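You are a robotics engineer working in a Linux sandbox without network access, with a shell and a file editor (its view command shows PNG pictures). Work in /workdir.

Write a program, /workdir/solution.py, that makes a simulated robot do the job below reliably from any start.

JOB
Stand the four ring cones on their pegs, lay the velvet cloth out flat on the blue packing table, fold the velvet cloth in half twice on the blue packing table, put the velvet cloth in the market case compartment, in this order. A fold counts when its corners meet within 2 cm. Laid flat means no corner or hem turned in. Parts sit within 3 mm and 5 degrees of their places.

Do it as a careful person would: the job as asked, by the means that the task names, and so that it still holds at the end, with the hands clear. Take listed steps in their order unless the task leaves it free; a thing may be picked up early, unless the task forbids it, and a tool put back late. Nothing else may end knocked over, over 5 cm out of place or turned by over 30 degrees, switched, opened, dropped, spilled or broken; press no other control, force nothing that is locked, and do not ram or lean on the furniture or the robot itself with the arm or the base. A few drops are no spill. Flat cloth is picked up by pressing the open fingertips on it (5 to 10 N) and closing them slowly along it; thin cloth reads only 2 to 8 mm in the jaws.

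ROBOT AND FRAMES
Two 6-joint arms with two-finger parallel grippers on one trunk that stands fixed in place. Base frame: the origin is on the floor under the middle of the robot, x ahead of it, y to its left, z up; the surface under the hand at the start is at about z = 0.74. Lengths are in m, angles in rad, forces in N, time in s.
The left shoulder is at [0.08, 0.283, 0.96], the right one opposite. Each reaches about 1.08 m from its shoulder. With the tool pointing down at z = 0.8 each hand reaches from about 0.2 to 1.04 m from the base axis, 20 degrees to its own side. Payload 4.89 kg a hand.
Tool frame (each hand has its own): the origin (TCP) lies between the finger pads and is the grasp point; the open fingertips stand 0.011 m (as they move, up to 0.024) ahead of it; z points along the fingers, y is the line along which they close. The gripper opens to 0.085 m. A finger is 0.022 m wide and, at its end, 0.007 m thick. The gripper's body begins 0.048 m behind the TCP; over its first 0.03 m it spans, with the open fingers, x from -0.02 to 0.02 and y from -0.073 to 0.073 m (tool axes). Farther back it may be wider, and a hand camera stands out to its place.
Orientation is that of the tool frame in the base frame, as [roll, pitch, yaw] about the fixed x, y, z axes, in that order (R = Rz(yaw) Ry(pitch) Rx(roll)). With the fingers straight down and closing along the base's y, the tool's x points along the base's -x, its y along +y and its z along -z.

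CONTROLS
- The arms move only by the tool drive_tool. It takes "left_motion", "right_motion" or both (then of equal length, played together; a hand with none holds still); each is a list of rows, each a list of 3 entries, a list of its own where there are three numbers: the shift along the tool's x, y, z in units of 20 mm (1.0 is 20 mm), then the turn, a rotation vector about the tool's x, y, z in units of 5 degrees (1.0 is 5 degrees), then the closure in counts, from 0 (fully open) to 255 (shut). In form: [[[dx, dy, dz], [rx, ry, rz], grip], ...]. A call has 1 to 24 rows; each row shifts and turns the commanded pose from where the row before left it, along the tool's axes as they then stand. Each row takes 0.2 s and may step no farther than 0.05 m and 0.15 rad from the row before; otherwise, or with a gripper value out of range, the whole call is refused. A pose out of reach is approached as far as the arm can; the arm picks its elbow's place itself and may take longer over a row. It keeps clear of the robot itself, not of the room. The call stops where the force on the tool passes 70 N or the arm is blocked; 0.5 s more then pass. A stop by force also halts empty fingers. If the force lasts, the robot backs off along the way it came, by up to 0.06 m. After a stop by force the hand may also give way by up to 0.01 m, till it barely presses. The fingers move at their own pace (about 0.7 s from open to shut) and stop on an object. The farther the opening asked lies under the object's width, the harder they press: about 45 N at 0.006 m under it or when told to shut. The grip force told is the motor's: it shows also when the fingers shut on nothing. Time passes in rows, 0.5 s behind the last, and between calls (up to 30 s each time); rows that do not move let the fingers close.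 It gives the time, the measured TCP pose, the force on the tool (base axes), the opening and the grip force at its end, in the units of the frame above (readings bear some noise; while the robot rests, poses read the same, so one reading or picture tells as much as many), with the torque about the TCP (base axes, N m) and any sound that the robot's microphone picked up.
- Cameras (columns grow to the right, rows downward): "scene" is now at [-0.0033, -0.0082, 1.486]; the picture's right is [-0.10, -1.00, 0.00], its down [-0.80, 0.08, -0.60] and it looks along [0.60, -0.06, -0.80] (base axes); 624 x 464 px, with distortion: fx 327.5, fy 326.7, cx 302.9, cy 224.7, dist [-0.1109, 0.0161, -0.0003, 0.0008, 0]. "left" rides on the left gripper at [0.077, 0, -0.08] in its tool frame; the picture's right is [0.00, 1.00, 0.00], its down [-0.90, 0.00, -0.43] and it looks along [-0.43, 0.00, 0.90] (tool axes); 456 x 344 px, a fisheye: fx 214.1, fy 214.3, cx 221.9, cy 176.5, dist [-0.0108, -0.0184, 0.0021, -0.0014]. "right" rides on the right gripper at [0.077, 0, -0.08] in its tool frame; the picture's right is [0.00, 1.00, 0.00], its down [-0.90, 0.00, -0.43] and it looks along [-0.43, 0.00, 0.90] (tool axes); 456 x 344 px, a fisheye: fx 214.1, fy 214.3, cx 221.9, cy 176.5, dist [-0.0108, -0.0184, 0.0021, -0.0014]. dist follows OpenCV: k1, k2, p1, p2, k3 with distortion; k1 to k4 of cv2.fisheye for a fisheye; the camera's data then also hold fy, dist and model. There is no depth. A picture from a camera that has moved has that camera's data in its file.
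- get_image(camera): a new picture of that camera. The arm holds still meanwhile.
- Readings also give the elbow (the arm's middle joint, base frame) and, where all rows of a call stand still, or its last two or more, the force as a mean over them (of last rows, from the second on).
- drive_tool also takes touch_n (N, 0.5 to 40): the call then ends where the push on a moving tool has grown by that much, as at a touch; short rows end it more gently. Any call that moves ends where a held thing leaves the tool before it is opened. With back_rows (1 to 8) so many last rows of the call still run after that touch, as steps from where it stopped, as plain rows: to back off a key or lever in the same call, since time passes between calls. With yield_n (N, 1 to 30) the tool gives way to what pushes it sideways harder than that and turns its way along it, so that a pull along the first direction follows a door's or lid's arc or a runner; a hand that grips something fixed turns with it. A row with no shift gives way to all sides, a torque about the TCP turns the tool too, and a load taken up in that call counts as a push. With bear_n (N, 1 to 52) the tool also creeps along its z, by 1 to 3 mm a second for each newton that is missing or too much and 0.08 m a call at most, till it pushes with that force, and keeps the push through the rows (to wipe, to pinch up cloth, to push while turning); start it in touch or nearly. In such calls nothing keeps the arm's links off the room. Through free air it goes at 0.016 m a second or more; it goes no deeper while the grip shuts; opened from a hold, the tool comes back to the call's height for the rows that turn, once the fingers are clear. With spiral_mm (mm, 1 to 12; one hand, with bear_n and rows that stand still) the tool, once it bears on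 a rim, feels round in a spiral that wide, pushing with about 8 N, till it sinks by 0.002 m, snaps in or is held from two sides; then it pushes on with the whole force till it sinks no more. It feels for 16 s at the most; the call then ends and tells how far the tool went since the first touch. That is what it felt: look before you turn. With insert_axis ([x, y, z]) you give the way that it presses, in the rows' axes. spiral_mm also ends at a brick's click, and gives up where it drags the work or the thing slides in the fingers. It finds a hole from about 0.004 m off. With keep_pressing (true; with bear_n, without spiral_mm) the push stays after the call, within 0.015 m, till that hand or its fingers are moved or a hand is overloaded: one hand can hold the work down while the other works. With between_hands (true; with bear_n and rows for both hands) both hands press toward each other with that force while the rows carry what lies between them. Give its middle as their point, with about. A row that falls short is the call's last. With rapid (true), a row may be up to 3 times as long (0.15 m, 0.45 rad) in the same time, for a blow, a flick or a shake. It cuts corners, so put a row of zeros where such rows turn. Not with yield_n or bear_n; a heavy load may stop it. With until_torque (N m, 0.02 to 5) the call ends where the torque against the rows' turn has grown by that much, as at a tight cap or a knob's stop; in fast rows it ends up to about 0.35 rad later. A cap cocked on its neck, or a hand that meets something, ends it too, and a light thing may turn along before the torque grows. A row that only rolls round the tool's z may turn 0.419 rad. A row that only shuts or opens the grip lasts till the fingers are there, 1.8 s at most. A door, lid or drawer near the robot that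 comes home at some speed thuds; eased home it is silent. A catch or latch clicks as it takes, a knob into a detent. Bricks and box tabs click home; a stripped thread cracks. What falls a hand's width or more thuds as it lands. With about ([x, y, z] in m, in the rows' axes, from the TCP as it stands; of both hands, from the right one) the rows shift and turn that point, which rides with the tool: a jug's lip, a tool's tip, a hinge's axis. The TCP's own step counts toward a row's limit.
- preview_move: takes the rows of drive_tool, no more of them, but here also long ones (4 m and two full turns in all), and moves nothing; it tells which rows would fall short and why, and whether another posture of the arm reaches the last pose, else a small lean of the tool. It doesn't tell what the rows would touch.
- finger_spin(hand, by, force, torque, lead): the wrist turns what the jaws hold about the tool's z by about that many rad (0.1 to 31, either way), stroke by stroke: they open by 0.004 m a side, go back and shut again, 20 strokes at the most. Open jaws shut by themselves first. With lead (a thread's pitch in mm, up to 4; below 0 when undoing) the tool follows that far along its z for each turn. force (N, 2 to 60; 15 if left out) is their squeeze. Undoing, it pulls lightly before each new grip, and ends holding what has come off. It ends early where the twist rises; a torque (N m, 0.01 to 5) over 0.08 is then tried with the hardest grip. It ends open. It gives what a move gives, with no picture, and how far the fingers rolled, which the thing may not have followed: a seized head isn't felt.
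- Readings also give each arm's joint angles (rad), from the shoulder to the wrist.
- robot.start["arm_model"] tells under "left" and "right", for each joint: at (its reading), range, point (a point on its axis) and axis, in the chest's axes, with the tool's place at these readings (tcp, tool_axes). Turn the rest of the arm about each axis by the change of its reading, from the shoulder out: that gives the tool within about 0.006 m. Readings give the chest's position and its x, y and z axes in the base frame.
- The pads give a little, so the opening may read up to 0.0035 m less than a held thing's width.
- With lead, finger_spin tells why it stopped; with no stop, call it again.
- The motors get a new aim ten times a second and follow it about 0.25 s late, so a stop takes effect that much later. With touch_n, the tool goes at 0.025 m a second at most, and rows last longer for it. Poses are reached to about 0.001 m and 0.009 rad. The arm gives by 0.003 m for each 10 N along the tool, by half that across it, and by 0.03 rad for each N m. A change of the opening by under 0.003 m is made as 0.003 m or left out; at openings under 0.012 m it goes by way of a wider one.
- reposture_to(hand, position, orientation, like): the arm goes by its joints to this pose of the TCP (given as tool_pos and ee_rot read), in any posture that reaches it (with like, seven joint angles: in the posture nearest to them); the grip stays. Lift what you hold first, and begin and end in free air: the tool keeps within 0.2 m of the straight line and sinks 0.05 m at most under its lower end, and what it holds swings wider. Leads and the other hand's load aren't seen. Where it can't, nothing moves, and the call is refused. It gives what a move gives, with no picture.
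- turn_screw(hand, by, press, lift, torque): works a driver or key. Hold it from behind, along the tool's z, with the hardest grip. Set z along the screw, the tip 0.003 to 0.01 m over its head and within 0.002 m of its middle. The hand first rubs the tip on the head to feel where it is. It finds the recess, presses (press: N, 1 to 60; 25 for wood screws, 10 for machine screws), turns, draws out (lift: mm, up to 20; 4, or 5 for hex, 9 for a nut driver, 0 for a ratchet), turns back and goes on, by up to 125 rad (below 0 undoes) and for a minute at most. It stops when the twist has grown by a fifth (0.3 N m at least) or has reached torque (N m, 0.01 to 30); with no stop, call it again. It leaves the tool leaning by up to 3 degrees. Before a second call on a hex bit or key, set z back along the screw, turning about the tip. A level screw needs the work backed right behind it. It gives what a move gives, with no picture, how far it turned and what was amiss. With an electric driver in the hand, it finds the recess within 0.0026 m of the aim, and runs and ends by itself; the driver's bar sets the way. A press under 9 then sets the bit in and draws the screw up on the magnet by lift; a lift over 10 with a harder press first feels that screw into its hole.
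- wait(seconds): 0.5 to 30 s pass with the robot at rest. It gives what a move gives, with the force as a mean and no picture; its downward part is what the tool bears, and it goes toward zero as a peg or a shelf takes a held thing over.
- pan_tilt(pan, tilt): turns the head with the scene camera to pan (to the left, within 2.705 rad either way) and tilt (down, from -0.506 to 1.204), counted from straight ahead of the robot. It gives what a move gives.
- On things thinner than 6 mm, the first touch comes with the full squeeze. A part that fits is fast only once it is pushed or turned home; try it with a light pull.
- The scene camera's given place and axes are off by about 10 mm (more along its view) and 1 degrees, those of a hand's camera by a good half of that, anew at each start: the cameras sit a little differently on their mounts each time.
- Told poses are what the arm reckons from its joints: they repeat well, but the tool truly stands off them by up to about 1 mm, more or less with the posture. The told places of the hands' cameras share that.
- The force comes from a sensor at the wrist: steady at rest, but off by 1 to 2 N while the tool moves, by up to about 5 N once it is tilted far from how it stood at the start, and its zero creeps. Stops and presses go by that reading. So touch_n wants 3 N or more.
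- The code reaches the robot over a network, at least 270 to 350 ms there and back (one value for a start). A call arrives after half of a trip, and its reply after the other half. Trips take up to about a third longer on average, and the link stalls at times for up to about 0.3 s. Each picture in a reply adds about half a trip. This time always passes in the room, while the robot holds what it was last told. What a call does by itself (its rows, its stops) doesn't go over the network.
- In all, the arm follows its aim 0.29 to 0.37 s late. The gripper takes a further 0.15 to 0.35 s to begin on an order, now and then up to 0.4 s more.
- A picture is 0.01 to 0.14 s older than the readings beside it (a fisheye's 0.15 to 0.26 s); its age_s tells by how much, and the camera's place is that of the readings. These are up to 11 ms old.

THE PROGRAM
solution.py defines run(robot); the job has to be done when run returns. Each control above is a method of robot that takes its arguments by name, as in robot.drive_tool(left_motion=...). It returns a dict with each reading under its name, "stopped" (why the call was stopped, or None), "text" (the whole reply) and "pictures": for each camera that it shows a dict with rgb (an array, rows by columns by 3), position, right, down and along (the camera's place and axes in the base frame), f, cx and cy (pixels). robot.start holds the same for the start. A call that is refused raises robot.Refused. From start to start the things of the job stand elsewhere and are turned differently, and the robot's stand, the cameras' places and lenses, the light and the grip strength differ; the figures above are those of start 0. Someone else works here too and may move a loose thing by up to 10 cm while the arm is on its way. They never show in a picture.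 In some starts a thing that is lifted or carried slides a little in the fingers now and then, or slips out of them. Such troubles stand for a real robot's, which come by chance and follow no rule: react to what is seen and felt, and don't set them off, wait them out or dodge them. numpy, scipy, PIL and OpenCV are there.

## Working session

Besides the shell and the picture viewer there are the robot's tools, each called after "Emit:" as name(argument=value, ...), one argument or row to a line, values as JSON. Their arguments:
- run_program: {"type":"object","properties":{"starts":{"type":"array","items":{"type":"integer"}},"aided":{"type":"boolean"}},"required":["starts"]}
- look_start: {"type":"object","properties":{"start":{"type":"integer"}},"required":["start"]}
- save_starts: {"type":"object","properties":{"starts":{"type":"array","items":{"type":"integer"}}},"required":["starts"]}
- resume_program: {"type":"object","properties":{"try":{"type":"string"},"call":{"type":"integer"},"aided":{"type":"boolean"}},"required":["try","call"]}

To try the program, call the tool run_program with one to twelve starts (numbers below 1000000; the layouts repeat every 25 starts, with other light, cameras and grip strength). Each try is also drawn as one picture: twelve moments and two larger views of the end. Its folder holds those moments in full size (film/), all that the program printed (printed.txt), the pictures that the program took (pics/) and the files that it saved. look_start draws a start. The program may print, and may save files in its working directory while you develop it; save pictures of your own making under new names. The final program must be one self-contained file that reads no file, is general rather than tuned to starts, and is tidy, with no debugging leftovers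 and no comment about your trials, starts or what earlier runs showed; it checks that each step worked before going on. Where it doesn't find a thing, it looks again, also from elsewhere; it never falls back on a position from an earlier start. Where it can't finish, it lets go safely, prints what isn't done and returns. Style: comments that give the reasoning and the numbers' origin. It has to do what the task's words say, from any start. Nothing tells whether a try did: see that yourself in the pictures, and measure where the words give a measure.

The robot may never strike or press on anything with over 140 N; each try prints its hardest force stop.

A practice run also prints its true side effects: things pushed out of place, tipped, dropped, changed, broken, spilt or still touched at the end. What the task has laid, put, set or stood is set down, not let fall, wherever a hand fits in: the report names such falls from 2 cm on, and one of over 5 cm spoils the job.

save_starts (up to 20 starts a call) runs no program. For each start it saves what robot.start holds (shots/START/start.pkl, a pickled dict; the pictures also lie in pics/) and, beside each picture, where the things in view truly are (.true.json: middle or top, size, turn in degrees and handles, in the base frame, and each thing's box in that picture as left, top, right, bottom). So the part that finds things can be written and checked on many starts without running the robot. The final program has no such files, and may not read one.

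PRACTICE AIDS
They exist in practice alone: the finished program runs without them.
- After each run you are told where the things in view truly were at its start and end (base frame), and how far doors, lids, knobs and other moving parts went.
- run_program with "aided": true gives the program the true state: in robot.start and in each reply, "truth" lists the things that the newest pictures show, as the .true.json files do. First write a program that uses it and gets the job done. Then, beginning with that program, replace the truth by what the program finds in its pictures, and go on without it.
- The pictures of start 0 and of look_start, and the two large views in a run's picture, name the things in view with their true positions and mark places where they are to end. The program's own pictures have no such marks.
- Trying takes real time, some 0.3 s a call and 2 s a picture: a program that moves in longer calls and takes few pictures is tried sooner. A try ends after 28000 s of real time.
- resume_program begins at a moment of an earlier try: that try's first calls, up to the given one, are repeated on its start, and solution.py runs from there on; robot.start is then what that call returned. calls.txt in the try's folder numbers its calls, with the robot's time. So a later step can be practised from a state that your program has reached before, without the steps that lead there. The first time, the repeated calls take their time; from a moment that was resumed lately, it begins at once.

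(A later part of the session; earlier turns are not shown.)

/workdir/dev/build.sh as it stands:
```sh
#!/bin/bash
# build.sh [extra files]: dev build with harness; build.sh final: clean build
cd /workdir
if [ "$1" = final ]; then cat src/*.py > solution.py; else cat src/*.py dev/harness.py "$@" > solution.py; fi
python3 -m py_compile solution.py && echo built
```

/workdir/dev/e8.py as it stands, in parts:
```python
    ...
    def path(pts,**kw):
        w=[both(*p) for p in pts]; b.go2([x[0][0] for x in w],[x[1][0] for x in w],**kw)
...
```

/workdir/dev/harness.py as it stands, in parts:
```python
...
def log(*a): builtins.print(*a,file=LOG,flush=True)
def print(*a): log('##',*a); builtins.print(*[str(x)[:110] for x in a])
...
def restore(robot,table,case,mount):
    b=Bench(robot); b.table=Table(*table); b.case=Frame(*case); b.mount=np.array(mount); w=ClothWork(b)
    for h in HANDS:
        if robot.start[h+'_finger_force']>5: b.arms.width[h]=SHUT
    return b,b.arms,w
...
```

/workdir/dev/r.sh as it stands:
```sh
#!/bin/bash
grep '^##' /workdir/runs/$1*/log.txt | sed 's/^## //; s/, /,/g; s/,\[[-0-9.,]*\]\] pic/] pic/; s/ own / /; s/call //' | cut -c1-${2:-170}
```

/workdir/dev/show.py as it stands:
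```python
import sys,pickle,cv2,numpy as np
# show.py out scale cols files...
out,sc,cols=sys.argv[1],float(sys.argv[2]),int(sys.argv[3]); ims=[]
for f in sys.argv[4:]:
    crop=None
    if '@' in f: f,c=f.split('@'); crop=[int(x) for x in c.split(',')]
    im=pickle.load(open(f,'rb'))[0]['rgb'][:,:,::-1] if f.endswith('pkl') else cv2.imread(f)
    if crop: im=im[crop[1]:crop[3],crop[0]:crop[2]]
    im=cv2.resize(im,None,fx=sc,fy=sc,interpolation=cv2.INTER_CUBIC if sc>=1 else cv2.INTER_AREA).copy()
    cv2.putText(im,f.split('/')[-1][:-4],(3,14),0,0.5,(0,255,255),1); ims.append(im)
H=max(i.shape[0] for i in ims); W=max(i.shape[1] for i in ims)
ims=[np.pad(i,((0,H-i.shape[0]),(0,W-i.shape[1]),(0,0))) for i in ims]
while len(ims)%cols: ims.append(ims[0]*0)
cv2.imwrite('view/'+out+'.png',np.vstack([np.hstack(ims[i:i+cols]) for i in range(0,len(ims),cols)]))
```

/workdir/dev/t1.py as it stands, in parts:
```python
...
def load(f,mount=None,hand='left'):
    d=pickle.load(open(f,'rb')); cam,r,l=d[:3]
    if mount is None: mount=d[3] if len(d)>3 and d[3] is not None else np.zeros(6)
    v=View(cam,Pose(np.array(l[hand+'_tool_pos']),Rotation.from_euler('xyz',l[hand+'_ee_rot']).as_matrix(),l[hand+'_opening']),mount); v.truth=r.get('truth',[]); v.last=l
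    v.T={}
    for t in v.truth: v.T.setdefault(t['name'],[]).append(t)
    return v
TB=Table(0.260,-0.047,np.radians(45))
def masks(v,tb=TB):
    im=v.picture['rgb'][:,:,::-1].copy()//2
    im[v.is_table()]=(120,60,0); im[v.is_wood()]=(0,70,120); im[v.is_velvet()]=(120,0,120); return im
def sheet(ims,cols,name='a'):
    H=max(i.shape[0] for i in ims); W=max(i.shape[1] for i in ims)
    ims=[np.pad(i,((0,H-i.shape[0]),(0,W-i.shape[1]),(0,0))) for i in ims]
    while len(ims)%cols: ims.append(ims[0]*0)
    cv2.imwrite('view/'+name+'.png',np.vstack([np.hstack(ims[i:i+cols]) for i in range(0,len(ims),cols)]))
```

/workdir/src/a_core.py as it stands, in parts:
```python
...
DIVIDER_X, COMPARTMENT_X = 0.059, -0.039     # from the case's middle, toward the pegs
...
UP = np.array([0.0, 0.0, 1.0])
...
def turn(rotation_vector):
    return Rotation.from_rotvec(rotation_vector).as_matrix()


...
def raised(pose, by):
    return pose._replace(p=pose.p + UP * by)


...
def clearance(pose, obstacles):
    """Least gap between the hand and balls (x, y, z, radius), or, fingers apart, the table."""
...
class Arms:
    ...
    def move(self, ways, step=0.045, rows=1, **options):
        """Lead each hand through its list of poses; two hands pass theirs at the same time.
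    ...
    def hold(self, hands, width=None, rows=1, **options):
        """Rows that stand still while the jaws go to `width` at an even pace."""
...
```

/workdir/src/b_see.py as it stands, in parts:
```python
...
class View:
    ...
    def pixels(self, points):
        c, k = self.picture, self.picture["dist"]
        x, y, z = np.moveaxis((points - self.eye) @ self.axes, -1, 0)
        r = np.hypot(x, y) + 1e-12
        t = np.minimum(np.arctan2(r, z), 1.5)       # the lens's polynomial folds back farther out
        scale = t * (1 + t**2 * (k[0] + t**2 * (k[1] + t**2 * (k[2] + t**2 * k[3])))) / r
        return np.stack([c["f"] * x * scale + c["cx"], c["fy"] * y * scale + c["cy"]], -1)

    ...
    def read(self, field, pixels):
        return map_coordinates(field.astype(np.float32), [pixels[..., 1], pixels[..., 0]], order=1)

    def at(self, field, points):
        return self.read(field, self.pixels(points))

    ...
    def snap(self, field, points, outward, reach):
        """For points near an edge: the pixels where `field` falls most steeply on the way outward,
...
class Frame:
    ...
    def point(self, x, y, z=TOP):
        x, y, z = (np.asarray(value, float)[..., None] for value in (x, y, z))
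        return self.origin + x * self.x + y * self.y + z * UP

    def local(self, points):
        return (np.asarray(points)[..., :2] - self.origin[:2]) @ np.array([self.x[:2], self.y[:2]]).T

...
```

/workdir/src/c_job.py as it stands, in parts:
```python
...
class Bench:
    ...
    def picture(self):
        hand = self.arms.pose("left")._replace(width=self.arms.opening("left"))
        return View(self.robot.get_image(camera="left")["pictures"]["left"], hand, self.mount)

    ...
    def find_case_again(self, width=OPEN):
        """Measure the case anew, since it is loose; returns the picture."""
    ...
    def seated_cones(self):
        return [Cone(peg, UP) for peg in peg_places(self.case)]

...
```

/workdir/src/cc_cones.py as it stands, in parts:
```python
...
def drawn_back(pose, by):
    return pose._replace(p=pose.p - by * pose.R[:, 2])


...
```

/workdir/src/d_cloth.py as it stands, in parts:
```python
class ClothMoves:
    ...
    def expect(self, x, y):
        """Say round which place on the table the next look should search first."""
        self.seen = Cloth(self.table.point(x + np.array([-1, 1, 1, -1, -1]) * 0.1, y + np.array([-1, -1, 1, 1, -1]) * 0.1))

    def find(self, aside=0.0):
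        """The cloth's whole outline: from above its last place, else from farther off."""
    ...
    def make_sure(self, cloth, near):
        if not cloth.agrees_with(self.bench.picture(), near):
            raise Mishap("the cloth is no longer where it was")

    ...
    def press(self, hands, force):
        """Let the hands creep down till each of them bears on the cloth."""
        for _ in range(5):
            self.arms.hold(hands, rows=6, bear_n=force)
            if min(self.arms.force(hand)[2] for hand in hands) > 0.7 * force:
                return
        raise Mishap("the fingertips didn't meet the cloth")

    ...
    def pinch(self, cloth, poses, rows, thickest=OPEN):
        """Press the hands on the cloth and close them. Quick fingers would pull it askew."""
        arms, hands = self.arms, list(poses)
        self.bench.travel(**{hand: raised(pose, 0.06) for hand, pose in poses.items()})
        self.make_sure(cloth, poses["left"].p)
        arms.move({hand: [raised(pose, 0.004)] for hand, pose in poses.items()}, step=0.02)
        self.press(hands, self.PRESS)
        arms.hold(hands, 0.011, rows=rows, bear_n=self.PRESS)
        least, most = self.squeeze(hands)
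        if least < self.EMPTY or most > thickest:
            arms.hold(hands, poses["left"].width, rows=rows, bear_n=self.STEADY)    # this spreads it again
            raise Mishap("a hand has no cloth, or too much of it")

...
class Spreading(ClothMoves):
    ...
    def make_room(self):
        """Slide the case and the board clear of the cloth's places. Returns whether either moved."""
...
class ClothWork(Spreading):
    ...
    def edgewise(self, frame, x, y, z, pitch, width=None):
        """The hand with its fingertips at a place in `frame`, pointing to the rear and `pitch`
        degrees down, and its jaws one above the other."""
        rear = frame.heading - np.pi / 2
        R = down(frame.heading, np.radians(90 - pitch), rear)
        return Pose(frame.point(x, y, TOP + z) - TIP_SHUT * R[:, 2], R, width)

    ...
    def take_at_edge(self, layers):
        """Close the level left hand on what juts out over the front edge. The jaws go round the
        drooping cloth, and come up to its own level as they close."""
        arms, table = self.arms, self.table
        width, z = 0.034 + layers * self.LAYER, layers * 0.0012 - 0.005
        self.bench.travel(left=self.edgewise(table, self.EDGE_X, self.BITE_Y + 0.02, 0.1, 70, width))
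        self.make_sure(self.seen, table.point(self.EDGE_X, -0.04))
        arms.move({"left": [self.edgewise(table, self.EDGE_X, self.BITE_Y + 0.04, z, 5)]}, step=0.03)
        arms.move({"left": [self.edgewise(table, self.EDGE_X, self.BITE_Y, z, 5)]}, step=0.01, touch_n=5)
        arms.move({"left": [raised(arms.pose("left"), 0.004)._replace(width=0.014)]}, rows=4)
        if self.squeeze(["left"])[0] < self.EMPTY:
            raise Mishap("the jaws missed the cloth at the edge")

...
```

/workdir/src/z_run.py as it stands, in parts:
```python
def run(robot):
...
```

```bash
cd /workdir; python3 - <<'E'
p='/workdir/src/d_cloth.py'; s=open(p).read()
s=s.replace("self.make_sure(self.seen, table.point(self.EDGE_X, -0.04))","self.make_sure(self.seen, table.point(self.EDGE_X, -0.075))")
s=s.replace("arms.move({hand: [raised(pose, 0.004)] for hand, pose in poses.items()}, step=0.02)\n        self.press(hands, self.PRESS)","arms.move({hand: [raised(pose, 0.004)] for hand, pose in poses.items()}, step=0.02, touch_n=self.PRESS)\n        self.press(hands, self.PRESS)")
open(p,'w').write(s)
E
dev/build.sh; for r in 037_start18 037_start25 037_start16 036_start13; do grep '^## find' runs/$r/log.txt | tail -2 | sed -E "s/.*(miss.*)/$r \1/"; done; cat dev/t1.py | head -20; cat dev/o.py
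```

```text
built
037_start18 miss 0.041 area 0.0192 pic 47 box [152.0, 153.0] GAP3d 10 level 8
037_start18 miss 0.042 area 0.0189 pic 50 box [152.0, 153.0] GAP3d 10 level 9
037_start25 miss 0.037 area 0.0198 pic 46 box [151.0, 156.0] GAP3d 14 level 7
037_start25 miss 0.038 area 0.0198 pic 50 box [152.0, 155.0] GAP3d 14 level 7
037_start16 miss 0.035 area 0.0195 pic 43 box [150.0, 151.0] GAP3d 11 level 10
037_start16 miss 0.033 area 0.0195 pic 46 box [151.0, 151.0] GAP3d 11 level 10
036_start13 miss 0.028 area 0.0204 pic 45 box [153.0, 155.0] GAP3d 14 level 13
036_start13 miss 0.028 area 0.0202 pic 49 box [151.0, 156.0] GAP3d 14 level 13
import sys,glob,pickle,time; sys.path.insert(0,'dev')
exec(''.join(open(f).read() for f in sorted(glob.glob('src/*.py'))))
np.set_printoptions(precision=4,suppress=True,linewidth=170)
def load(f,mount=None,hand='left'):
    d=pickle.load(open(f,'rb')); cam,r,l=d[:3]
    if mount is None: mount=d[3] if len(d)>3 and d[3] is not None else np.zeros(6)
    v=View(cam,Pose(np.array(l[hand+'_tool_pos']),Rotation.from_euler('xyz',l[hand+'_ee_rot']).as_matrix(),l[hand+'_opening']),mount); v.truth=r.get('truth',[]); v.last=l
    v.T={}
    for t in v.truth: v.T.setdefault(t['name'],[]).append(t)
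    return v
TB=Table(0.260,-0.047,np.radians(45))
def masks(v,tb=TB):
    im=v.picture['rgb'][:,:,::-1].copy()//2
    im[v.is_table()]=(120,60,0); im[v.is_wood()]=(0,70,120); im[v.is_velvet()]=(120,0,120); return im
def sheet(ims,cols,name='a'):
    H=max(i.shape[0] for i in ims); W=max(i.shape[1] for i in ims)
    ims=[np.pad(i,((0,H-i.shape[0]),(0,W-i.shape[1]),(0,0))) for i in ims]
    while len(ims)%cols: ims.append(ims[0]*0)
    cv2.imwrite('view/'+name+'.png',np.vstack([np.hstack(ims[i:i+cols]) for i in range(0,len(ims),cols)]))
# o.py cols scale run/pNN ... ; env XS, YS
import sys,os; sys.path.insert(0,'dev')
from t1 import *
def ortho(v,xs,ys,z=TOP,res=0.001,outline=False):
    ch=Chart(TB,xs,ys,res,z); px=v.pixels(ch.points).astype(np.float32); im=cv2.remap(v.picture['rgb'],px[...,0],px[...,1],cv2.INTER_CUBIC)[:,:,::-1].copy()
    im=(255*(im/255.)**0.7).astype(np.uint8)
    f=lambda p:tuple(((TB.local(p)-[xs[0],ys[0]])/res).round().astype(int).tolist())
    if outline:
        cl=find_cloth(v,TB,z)[0]
        if cl:
            for p in cl.points[::4]: cv2.circle(im,f(p),0,(0,255,255),-1)
    for t in v.T.get('velvet cloth',[]):
        for i,p in enumerate(t['own_corners']): cv2.circle(im,f(np.array(p)),2,[(0,0,255),(0,255,0),(255,255,0),(0,255,255)][i],-1)
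    return im[::-1].copy()
if __name__=='__main__':
    xs=eval(os.environ.get('XS','(-0.03,0.35)')); ys=eval(os.environ.get('YS','(-0.35,0.03)')); ims=[]
    for f in sys.argv[3:]:
        im=ortho(load('runs/'+f+'.pkl'),xs,ys,TOP+0.003,float(sys.argv[2])/1000,'OUT' in os.environ); cv2.putText(im,f.replace('start',''),(3,12),0,0.4,(0,255,255),1); ims.append(im)
    sheet(ims,int(sys.argv[1]))
```

```bash
cd /workdir; python3 - <<'E'
import sys; sys.path.insert(0,'dev')
from t1 import *
ims=[]
for f in ('037_start18/p50','037_start25/p50','037_start16/p46'):
    v=load('runs/'+f+'.pkl'); im=v.picture['rgb'][:,:,::-1]; m=masks(v)
    px=v.pixels(np.array(v.T['velvet cloth'][0]['centre'])).astype(int)
    c=lambda a:cv2.resize(a[max(0,px[1]-80):px[1]+80,px[0]-80:px[0]+80],None,fx=1.5,fy=1.5)
    ims+=[c(im),c(m)]
    P=TB.point(0,0); cl=np.array(v.T['velvet cloth'][0]['centre'])
    g=cl+np.array([[x,y,0] for x in np.linspace(-.06,.06,9) for y in np.linspace(-.06,.06,9)])@np.array([TB.x,TB.y,UP]); print(np.percentile(v.at(v.red,g),[0,10,50,100]),np.percentile(v.at(v.blue,g),[0,10,50,100]))
sheet(ims,6)
E
```

```text
[0.408  0.557  0.852  0.9793] [-0.5472 -0.1436  0.1806  0.2749]
[0.3696 0.5959 0.82   0.9219] [-0.6174 -0.0177  0.1682  0.2493]
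[0.3821 0.6159 0.894  0.9902] [-0.5236  0.0012  0.2078  0.2869]
```

View /workdir/view/a.png

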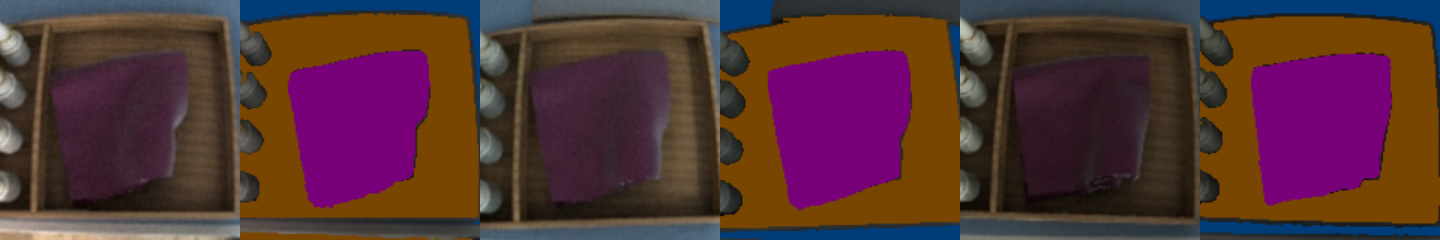

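```bash
cd /workdir; cat > dev/x9.py <<'E'
def dev_run(robot):
    b,A,w=restore(robot,[0.2605,-0.0473,0.7891],[0.746,0.272,0.785],[0.0015,0.0022,-0.0024,0.0078,0.0042,-0.0086]); T=b.table
    w.case_home=0.3; w.make_room(); w.expect(0.16,-0.17); w.run()
E
dev/build.sh dev/x9.py
```

```text
built
```

Emit:
resume_program(
  try="019_start5",
  call=115,
  aided=true,
)

```text
start 5: the program ran to its end; ended at 831 s after 198 calls; force stops 0; side effects: velvet cloth on the floor; picture: runs/041_start5/film.png
truly, at the start (base frame, m): market case middle [0.671, 0.18, 0.756], turned -135.0 degrees; ring cone middle [0.9, 0.088, 0.786], turned 141.0 degrees; ring cone middle [0.859, 0.038, 0.786], turned 141.0 degrees; ring cone middle [0.819, -0.012, 0.786], turned 141.0 degrees; ring cone middle [0.778, -0.061, 0.786], turned 141.0 degrees; velvet cloth middle [0.949, 0.301, 0.755], its own corners [[0.97, 0.364, 0.741], [0.883, 0.323, 0.741], [0.879, 0.163, 0.741], [1.029, 0.34, 0.741]], 35% lying open; blue packing table top [0.902, 0.23, 0.74], turned 135.0 degrees; market case compartment top [0.643, 0.152, 0.746], turned -135.0 degrees; grey cone board middle [0.839, 0.013, 0.743], turned -129.0 degrees
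truly, at the end (base frame, m): market case middle [0.899, 0.425, 0.756], turned -135.0 degrees; ring cone middle [0.913, 0.55, 0.786], turned 178.0 degrees; ring cone middle [0.95, 0.513, 0.786], turned 175.0 degrees; ring cone middle [0.987, 0.476, 0.786], turned 176.0 degrees; ring cone middle [1.023, 0.44, 0.786], turned 137.0 degrees; velvet cloth middle [0.311, 0.032, 0.014], its own corners [[0.404, 0.172, 0.001], [0.3, -0.052, 0.001], [0.226, -0.114, 0.056], [0.245, 0.119, 0.003]], 41% lying open; blue packing table top [0.902, 0.23, 0.74], turned 135.0 degrees; market case compartment top [0.872, 0.397, 0.746], turned -135.0 degrees; grey cone board middle [0.839, 0.013, 0.743], turned -129.0 degrees
CRASH Unfinished("the cloth wasn't found")
```

```bash
cd /workdir; dev/r.sh 041 230 | grep -v '^case' | sed -E 's/quad \[\[[-0-9,]*\],\[[-0-9,]*\],\[[-0-9,]*\],\[[-0-9,]*\]\] //'
```

```text
board (array([ 0.4537,-0.3707]),np.float64(50.65242971871816)) [(array([ 0.4503,-0.3681]),51.0)] pic 2
find 17 [[306,-319,1],[13,-319,1],[8,-23,2],[288,-33,20]] open 1.0 top 0.76 sides [288,296,287,295] miss 0.015 area 0.0849 pic 5 box [295.0,301.0]
smooth 23 [[309,-318,2],[14,-317,1],[9,-21,1],[302,-26,9]] open 0.99 top 0.751 
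smooth 31 [[304,-315,2],[9,-313,1],[9,-20,4],[301,-23,10]] open 0.98 top 0.75 
find 34 [[304,-315,2],[9,-313,1],[9,-20,4],[301,-23,10]] open 0.98 top 0.75 sides [294,294,290,291] miss 0.007 area 0.0855 pic 6 box [297.0,298.0]
spread 0.231 False 38
pinch 42 [[306,-299,1],[7,-298,1],[8,-36,4],[300,-38,9]] open 0.88 top 0.76 o1.9 g45 o1.9 g45
first_fold 48 [[307,-53,1],[10,-48,2],[7,-48,6],[299,-50,12]] open 0.5 top 0.754 GAPS [5.0,13.0]
find 51 [[307,-53,1],[10,-48,2],[7,-48,6],[299,-50,12]] open 0.5 top 0.754 sides [303,151,295,148] miss 0.148 area 0.0444 pic 8 box [153.0,303.0]
drag 59 [[450,27,-4],[434,-264,2],[434,-267,6],[446,21,12]] open 0.51 top 0.753 
find 61 [[450,27,-4],[434,-264,2],[434,-267,6],[446,21,12]] open 0.51 top 0.753 sides [149,278,146,283] miss 0.150 area 0.0413 pic 10 box [152.0,284.0]
bring_to_edge 61 [[450,27,-4],[434,-264,2],[434,-267,6],[446,21,12]] open 0.51 top 0.753 
take_at_edge 68 [[450,29,-2],[434,-264,2],[434,-267,6],[447,22,12]] open 0.51 top 0.753 o2.5 g44 o85.3 g0
second_fold 73 [[448,-269,10],[434,-264,2],[433,-267,3],[448,-272,4]] open 0.27 top 0.756 GAP3d 17 level 16
find 75 [[448,-269,10],[434,-264,2],[433,-267,3],[448,-272,4]] open 0.27 top 0.756 sides [150,148,149,146] miss 0.211 area 0.0219 pic 12 box [151.0,151.0] GAP3d 17 level 16
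drag 82 [[537,29,6],[547,25,-4],[548,28,-4],[534,32,-2]] open 0.27 top 0.757 
find 85 [[537,29,6],[547,25,-4],[548,28,-4],[534,32,-2]] open 0.27 top 0.757 sides [150,121,149,126] miss 0.224 area 0.0185 pic 14 box [126.0,153.0] GAP3d 15 level 15
drag 91 [[535,27,7],[546,24,-2],[547,26,-1],[533,30,1]] open 0.26 top 0.757 
find 93 [[535,27,7],[546,24,-2],[547,26,-1],[533,30,1]] open 0.26 top 0.757 sides [152,123,149,129] miss 0.221 area 0.0189 pic 16 box [128.0,153.0] GAP3d 15 level 14
bring_to_edge 93 [[535,27,7],[546,24,-2],[547,26,-1],[533,30,1]] open 0.26 top 0.757 
take_at_edge 102 [[535,25,6],[546,24,-2],[546,27,-1],[533,30,5]] open 0.26 top 0.757 o4.0 g45 o85.3 g0
stow 109 [[814,-43,14],[822,-36,7],[823,-34,8],[813,-39,10]] open 0.25 top 0.778 GAP3d 14 level 13
find 111 [[814,-43,14],[822,-36,7],[823,-34,8],[813,-39,10]] open 0.25 top 0.778 sides [137,141,160,160] miss 0.203 area 0.0218 pic 20 box [156.0,157.0] GAP3d 14 level 13
pinch pose left (array([ 0.8265,-0.1668]),array([ 0.,-0.,48.]))
pinch 118 [[830,-66,15],[832,-47,7],[831,-44,8],[820,-49,10]] open 0.24 top 0.774 o4.0 g44 o85.3 g0
trail 122 [[185,-117,1],[169,-180,1],[175,-168,1],[173,-146,1]] open 0.17 top 0.791 
find 127 [[185,-117,1],[169,-180,1],[175,-168,1],[173,-146,1]] open 0.19 top 0.787 sides [69,182,148,162] miss 0.228 area 0.0157 pic 22 box [118.0,183.0] GAP3d 64 level 64
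board (array([ 0.4519,-0.3702]),np.float64(50.994490534511414)) [(array([ 0.4503,-0.3681]),51.0)] pic 24
find 133 [[185,-117,1],[169,-180,1],[175,-168,1],[173,-146,1]] open 0.19 top 0.787 sides [202,118,100,143] miss 0.248 area 0.0170 pic 25 box [122.0,190.0] GAP3d 64 level 64
corners [([213,-137],107,np.float64(0.43)),([125,-199],107,np.float64(0.49)),([202,-17],98,np.float64(0.56)),([55,-124],104,np.float64(1.31))]
pinch pose left (array([ 0.1909,-0.0367]),array([ 0.,-0.,-6.]))
pinch pose right (array([ 0.1299,-0.1774]),array([ 0.,-0.,24.]))
spread 0.153 False 136
pinch 142 [[186,-118,1],[170,-178,1],[175,-167,2],[175,-146,1]] open 0.17 top 0.794 o6.8 g22 o2.8 g45
spread 0.164 True 145
drape 149 [[253,-130,16],[106,-84,3],[107,-71,1],[223,-145,12]] open 0.25 top 0.78 
find 152 [[253,-130,16],[106,-84,3],[107,-71,1],[223,-145,12]] open 0.25 top 0.78 sides [231,129,196,172] miss 0.201 area 0.0212 pic 27 box [149.0,229.0]
drag 159 [[252,-210,5],[106,-165,2],[107,-152,1],[222,-224,7]] open 0.25 top 0.78 
shift 159 [[252,-210,5],[106,-165,2],[107,-152,1],[222,-224,7]] open 0.25 top 0.78 
find 162 [[252,-210,5],[106,-165,2],[107,-152,1],[222,-224,7]] open 0.25 top 0.78 sides [236,140,180,175] miss 0.201 area 0.0211 pic 29 box [146.0,222.0]
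board (array([ 0.4509,-0.3702]),np.float64(51.1182421545256)) [(array([ 0.4503,-0.3681]),51.0)] pic 31
find 168 [[252,-210,5],[106,-165,2],[107,-152,1],[222,-224,7]] open 0.25 top 0.78 sides [237,139,184,178] miss 0.204 area 0.0213 pic 32 box [146.0,227.0]
corners [([281,-203],100,np.float64(0.32)),([186,-227],99,np.float64(0.39)),([110,-161],110,np.float64(0.44)),([248,-222],124,np.float64(0.64)),([86,-74],128,np.float64(1.0)),([68,-119],133,np.float64(1.25)),([274,-114],137,np.flo
pinch pose left (array([ 0.2632,-0.1902]),array([  0., -0.,-60.]))
pinch pose right (array([ 0.1247,-0.1445]),array([ 0.,-0.,24.]))
spread 0.145 False 172
pinch 178 [[258,-210,7],[100,-177,6],[100,-162,2],[233,-229,6]] open 0.24 top 0.786 o1.9 g44 o1.5 g44
spread 0.231 True 181
drape 185 [[257,53,-739],[24,-31,-739],[-72,-23,-684],[107,128,-737]] open 0.41 top 0.068 
CRASH Traceback (most recent last):
real 1421 t 829.8
```

```bash
cd /workdir; grep -A1 -E "^call (19|20|21|22) " runs/041_start5/log.txt | grep own | cut -c1-150; grep "^## case " runs/041_start5/log.txt | grep -v err | tail -4 | cut -c1-80; XS="(0.62,0.95)" YS="(-0.27,0.02)" OUT=1 python3 dev/o.py 2 0.8 041_start5/p19 041_start5/p20
```

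```text
    own 19 [[306, -319, 2], [13, -319, 1], [8, -23, 1], [303, -27, 2]] hands [[288, -38, 27], [-144, -170, 310]]
    own 20 [[306, -319, 2], [13, -319, 1], [8, -23, 1], [302, -27, 0]] hands [[288, -39, 25], [-144, -170, 310]]
    own 21 [[308, -319, 2], [14, -317, 1], [9, -21, 1], [298, -33, 0]] hands [[288, -39, 25], [-144, -170, 310]]
    own 22 [[308, -317, 2], [14, -317, 1], [9, -21, 1], [303, -27, 0]] hands [[288, -39, 24], [-144, -170, 310]]
## case [0.8985 0.4258 0.7956] table [ 0.2605 -0.0473  0.7891] mount [ 0.0015  0
## case [0.8982 0.426  0.7939] table [ 0.2605 -0.0473  0.7891] mount [ 0.0015  0
## case [0.8982 0.4259 0.7953] table [ 0.2605 -0.0473  0.7891] mount [ 0.0015  0
## case [0.8984 0.4256 0.7965] table [ 0.2605 -0.0473  0.7891] mount [ 0.0015  0
```

View /workdir/view/a.png

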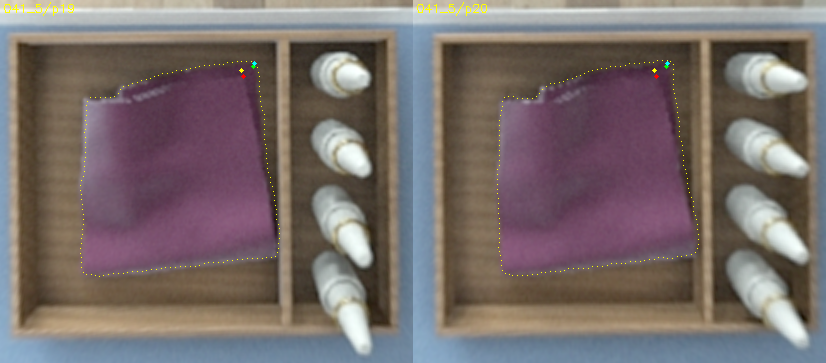

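```bash
cd /workdir; cat > dev/x9.py <<'E'
def stow2(w,cloth,way,roll=0,pics=()):
    bench,arms,table=w.bench,w.arms,w.table
    bench.find_case_again(); w.take_at_edge(4)
    radius,obstacles=0.122,bench.obstacles(bench.seated_cones())
    def arc(frame,x,y,z,degrees,roll=0):
        angle=np.radians(degrees)
        for pitch in range(5,90):
            pose=w.edgewise(frame,x,y+radius*np.cos(angle),z+radius*np.sin(angle),pitch,0.02)
            pose=pose._replace(R=pose.R@turn(UP*np.radians(roll)))
            if frame is table or clearance(pose,obstacles)>0.003: break
        return pose._replace(width=None)
    x=COMPARTMENT_X+0.032
    arms.move({"left":[arc(table,w.EDGE_X,w.BITE_Y-radius,0.005,d) for d in range(5,91,5)]+[arc(table,w.EDGE_X,-0.11,0.06,90)]},step=0.015)
    way=np.array(way,float)
    arms.move({"left":[arc(bench.case,x+way[0,1]/1000,way[0,2]/1000,z,90) for z in (0.06,0.01)]},step=0.02); snap('left')
    poses=[]
    for d in range(85,9,-5):
        dx,y,r=(np.interp(-d,-way[:,0],way[:,k]) for k in (1,2,3))
        poses.append(arc(bench.case,x+dx/1000,y/1000,0.01,d,r))
        if d in pics or d==10: arms.move({'left':poses},step=0.012); poses=[]; snap('left'); log('## at',d,'pitch',round(np.degrees(np.arcsin(-arms.pose('left').R[2,2]))),SPY[0].T['velvet cloth'][0]['top_z'])
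    arms.hold(["left"],0.02,rows=2); here=arms.pose("left")
    arms.move({"left":[drawn_back(here,0.03),raised(drawn_back(here,0.04),0.05)]},step=0.01)
    w.expect(*table.local(bench.case.point(COMPARTMENT_X,0.0))); w.find()
def dev_run(robot):
    b,A,w=restore(robot,[0.2605,-0.0473,0.7891],[0.8984,0.4256,0.7965],[0.0015,0.0022,-0.0024,0.0078,0.0042,-0.0086]); T=b.table
    w.folds=2; w.expect(0.47,-0.05); cloth=w.find()
    stow2(w,cloth,WAY,pics=(60,45,30,20))
WAY=[(90,-22,-62,0),(50,-22,-52,0),(25,12,-72,0),(10,14,-76,0)]
E
dev/build.sh dev/x9.py; sed -n '206,210p' runs/041_start5/calls.txt
```

```text
built
206 557.3 s drive_tool
207 561.3 s drive_tool
208 561.6 s get_image
209 564.5 s drive_tool
210 564.8 s get_image
```

Emit:
resume_program(
  try="041_start5",
  call=208,
  aided=true,
)

```text
start 5: the program ran to its end; ended at 615 s after 28 calls; force stops 0; side effects: none; picture: runs/042_start5/film.png
truly, at the start (base frame, m): market case middle [0.671, 0.18, 0.756], turned -135.0 degrees; ring cone middle [0.9, 0.088, 0.786], turned 141.0 degrees; ring cone middle [0.859, 0.038, 0.786], turned 141.0 degrees; ring cone middle [0.819, -0.012, 0.786], turned 141.0 degrees; ring cone middle [0.778, -0.061, 0.786], turned 141.0 degrees; velvet cloth middle [0.949, 0.301, 0.755], its own corners [[0.97, 0.364, 0.741], [0.883, 0.323, 0.741], [0.879, 0.163, 0.741], [1.029, 0.34, 0.741]], 35% lying open; blue packing table top [0.902, 0.23, 0.74], turned 135.0 degrees; market case compartment top [0.643, 0.152, 0.746], turned -135.0 degrees; grey cone board middle [0.839, 0.013, 0.743], turned -129.0 degrees
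truly, at the end (base frame, m): market case middle [0.9, 0.425, 0.756], turned -135.0 degrees; ring cone middle [0.913, 0.549, 0.786], turned 178.0 degrees; ring cone middle [0.95, 0.513, 0.786], turned 175.0 degrees; ring cone middle [0.987, 0.476, 0.786], turned 176.0 degrees; ring cone middle [1.024, 0.44, 0.786], turned 137.0 degrees; velvet cloth middle [0.877, 0.41, 0.758], its own corners [[0.883, 0.497, 0.755], [0.9, 0.496, 0.747], [0.894, 0.504, 0.747], [0.881, 0.498, 0.748]], 22% lying open; blue packing table top [0.902, 0.23, 0.74], turned 135.0 degrees; market case compartment top [0.872, 0.397, 0.746], turned -135.0 degrees
```

```bash
cd /workdir; dev/r.sh 042 230 | grep -v '^case' | sed -E 's/quad \[\[[-0-9,]*\],\[[-0-9,]*\],\[[-0-9,]*\],\[[-0-9,]*\]\] //'; python3 dev/show.py a 0.75 4 $(ls runs/042*/p*.pkl | tail -7)
```

```text
find 2 [[535,27,7],[546,24,-2],[547,26,-1],[533,30,1]] open 0.26 top 0.757 sides [150,123,150,129] miss 0.222 area 0.0188 pic 0 box [128.0,153.0] GAP3d 15 level 14
take_at_edge 11 [[535,25,6],[546,24,-2],[546,27,-1],[533,30,5]] open 0.26 top 0.757 o4.0 g44 o85.3 g0
at 60 pitch 5 0.864
at 45 pitch 5 0.842
at 30 pitch 6 0.819
at 20 pitch 20 0.797
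at 10 pitch 43 0.782
find 28 [[825,-58,15],[836,-71,7],[838,-61,7],[824,-56,8]] open 0.22 top 0.776 sides [150,139,165,121] miss 0.227 area 0.0202 pic 9 box [151.0,163.0] GAP3d 19 level 19
real 184 t 614.1
```

View /workdir/view/a.png

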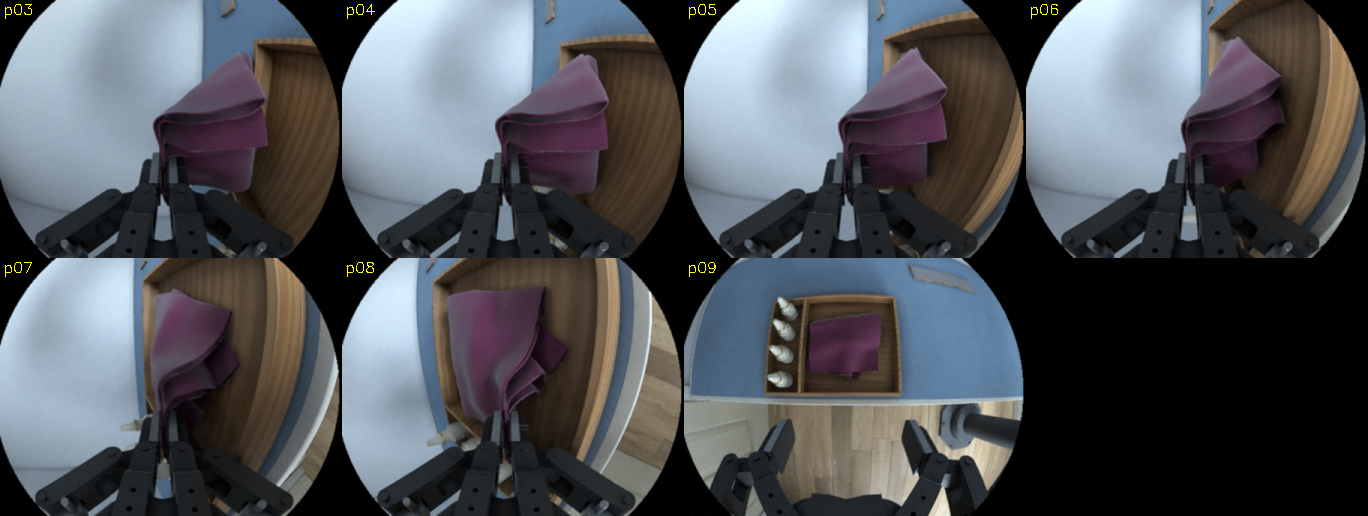

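```bash
cd /workdir; for r in runs/029* runs/030_start{0,12,17,19,2,22,24,6,7}; do echo $(basename $r) $(grep -E '^## (second_fold|stow)' $r/log.txt | sed -E 's/ call [0-9]+ own//; s/, /,/g; s/^## //' | tr '\n' '|') $(grep '^## find' $r/log.txt | tail -1 | sed -E 's/.*(miss [0-9.]+).*/\1/'); done | cut -c1-330; sed -n '/def stow/,/def tidy/p' runs/030_start0/solution.py
```

```text
029_start5 miss 0.009
030_start0 second_fold [[461,-269,27],[418,-248,1],[418,-257,1],[438,-261,1]] open 0.27 top 0.767 GAP3d 54 level 48|stow [[673,-211,20],[669,-153,8],[668,-162,7],[669,-175,7]] open 0.24 top 0.784 GAP3d 60 level 59| miss 0.012
030_start12 second_fold [[447,-273,11],[423,-250,2],[422,-263,1],[439,-270,2]] open 0.27 top 0.763 GAP3d 34 level 33|stow [[663,-206,10],[660,-128,7],[662,-151,10],[664,-181,7]] open 0.25 top 0.779 GAP3d 79 level 79| miss 0.010
030_start17 second_fold [[435,-276,13],[424,-251,1],[424,-254,3],[441,-277,1]] open 0.27 top 0.76 GAP3d 31 level 31|stow [[640,-197,22],[680,-155,7],[677,-162,10],[664,-177,7]] open 0.23 top 0.782 GAP3d 60 level 58| miss 0.023
030_start19 second_fold [[437,-255,35],[424,-257,1],[423,-261,5],[443,-277,1]] open 0.27 top 0.775 GAP3d 40 level 27|stow [[643,-189,8],[676,-137,8],[679,-144,8],[677,-162,7]] open 0.24 top 0.784 GAP3d 62 level 62| miss 0.014
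030_start2 second_fold [[437,-274,20],[426,-252,1],[425,-257,3],[443,-278,1]] open 0.27 top 0.763 GAP3d 31 level 31|stow [[668,-218,7],[685,-143,7],[677,-151,9],[692,-189,7]] open 0.23 top 0.786 GAP3d 77 level 77| miss 0.017
030_start22 second_fold [[432,-276,15],[424,-253,1],[424,-256,2],[441,-279,1]] open 0.27 top 0.76 GAP3d 31 level 31|stow [[654,-172,8],[701,-165,9],[652,-136,8],[687,-124,7]] open 0.21 top 0.789 GAP3d 58 level 58| miss 0.026
030_start24 second_fold [[434,-272,21],[427,-252,1],[427,-255,3],[459,-265,1]] open 0.27 top 0.763 GAP3d 34 level 34|stow [[651,-186,7],[694,-135,7],[691,-138,8],[682,-172,7]] open 0.21 top 0.784 GAP3d 66 level 66| miss 0.032
030_start6 second_fold [[448,-286,8],[427,-255,2],[425,-256,7],[453,-284,1]] open 0.27 top 0.76 GAP3d 40 level 40|stow [[644,-221,7],[672,-154,9],[673,-147,10],[655,-194,7]] open 0.25 top 0.78 GAP3d 79 level 79| miss 0.005
030_start7 second_fold [[442,-264,16],[413,-248,1],[413,-255,1],[445,-269,1]] open 0.28 top 0.761 GAP3d 39 level 39|stow [[655,-211,23],[673,-149,8],[663,-160,8],[672,-183,7]] open 0.24 top 0.775 GAP3d 67 level 65| miss 0.012
    def stow(self, cloth):
        """Take the folded cloth by its last fold, from which all layers hang alike, and lay it
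        into the compartment the same way up."""
        bench, arms, table = self.bench, self.arms, self.table
        a, b, c, d = cloth.hems(table.y)
        axis = unit(a + b - c - d)
        back = CLOTH_SIDE / 4
        self.drag(cloth, (a + b) / 2 - back * axis, axis, 4, [table.point(self.EDGE_X, RIM + self.JUT - back)])
        bench.find_case_again()
        self.take_at_edge(4)
        # From 0.18 m the hems hang 20 mm above the case's walls.
        way = [self.edgewise(table, self.EDGE_X, y, z, pitch)
               for y, z, pitch in ((0.012, 0.02, 10), (-0.02, 0.08, 50), (-0.06, 0.13, 70), (-0.07, 0.18, 75))]
        x = COMPARTMENT_X + 0.008       # toward the divider, to leave room for the fingers that pull the case
        arms.move({"left": way + [self.edgewise(bench.case, x, -0.055, 0.18, 75)]}, step=0.02)
        arms.move({"left": [self.edgewise(bench.case, x, y, z, pitch) for y, z, pitch in
                            ((-0.055, 0.14, 70), (-0.03, 0.11, 65), (0.012, 0.062, 55), (0.045, 0.02, 50))]}, step=0.012)
        arms.hold(["left"], 0.02, rows=2)
        here = arms.pose("left")
        arms.move({"left": [Pose(here.p - back * here.R[:, 2] + up * UP, here.R) for back, up in ((0.04, 0.0), (0.05, 0.05))]},
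                  step=0.01)
        self.expect(*table.local(bench.case.point(x, 0.0)))
        self.find(TOP + WALL + 3 * self.LAYER)

    def tidy(self):
```

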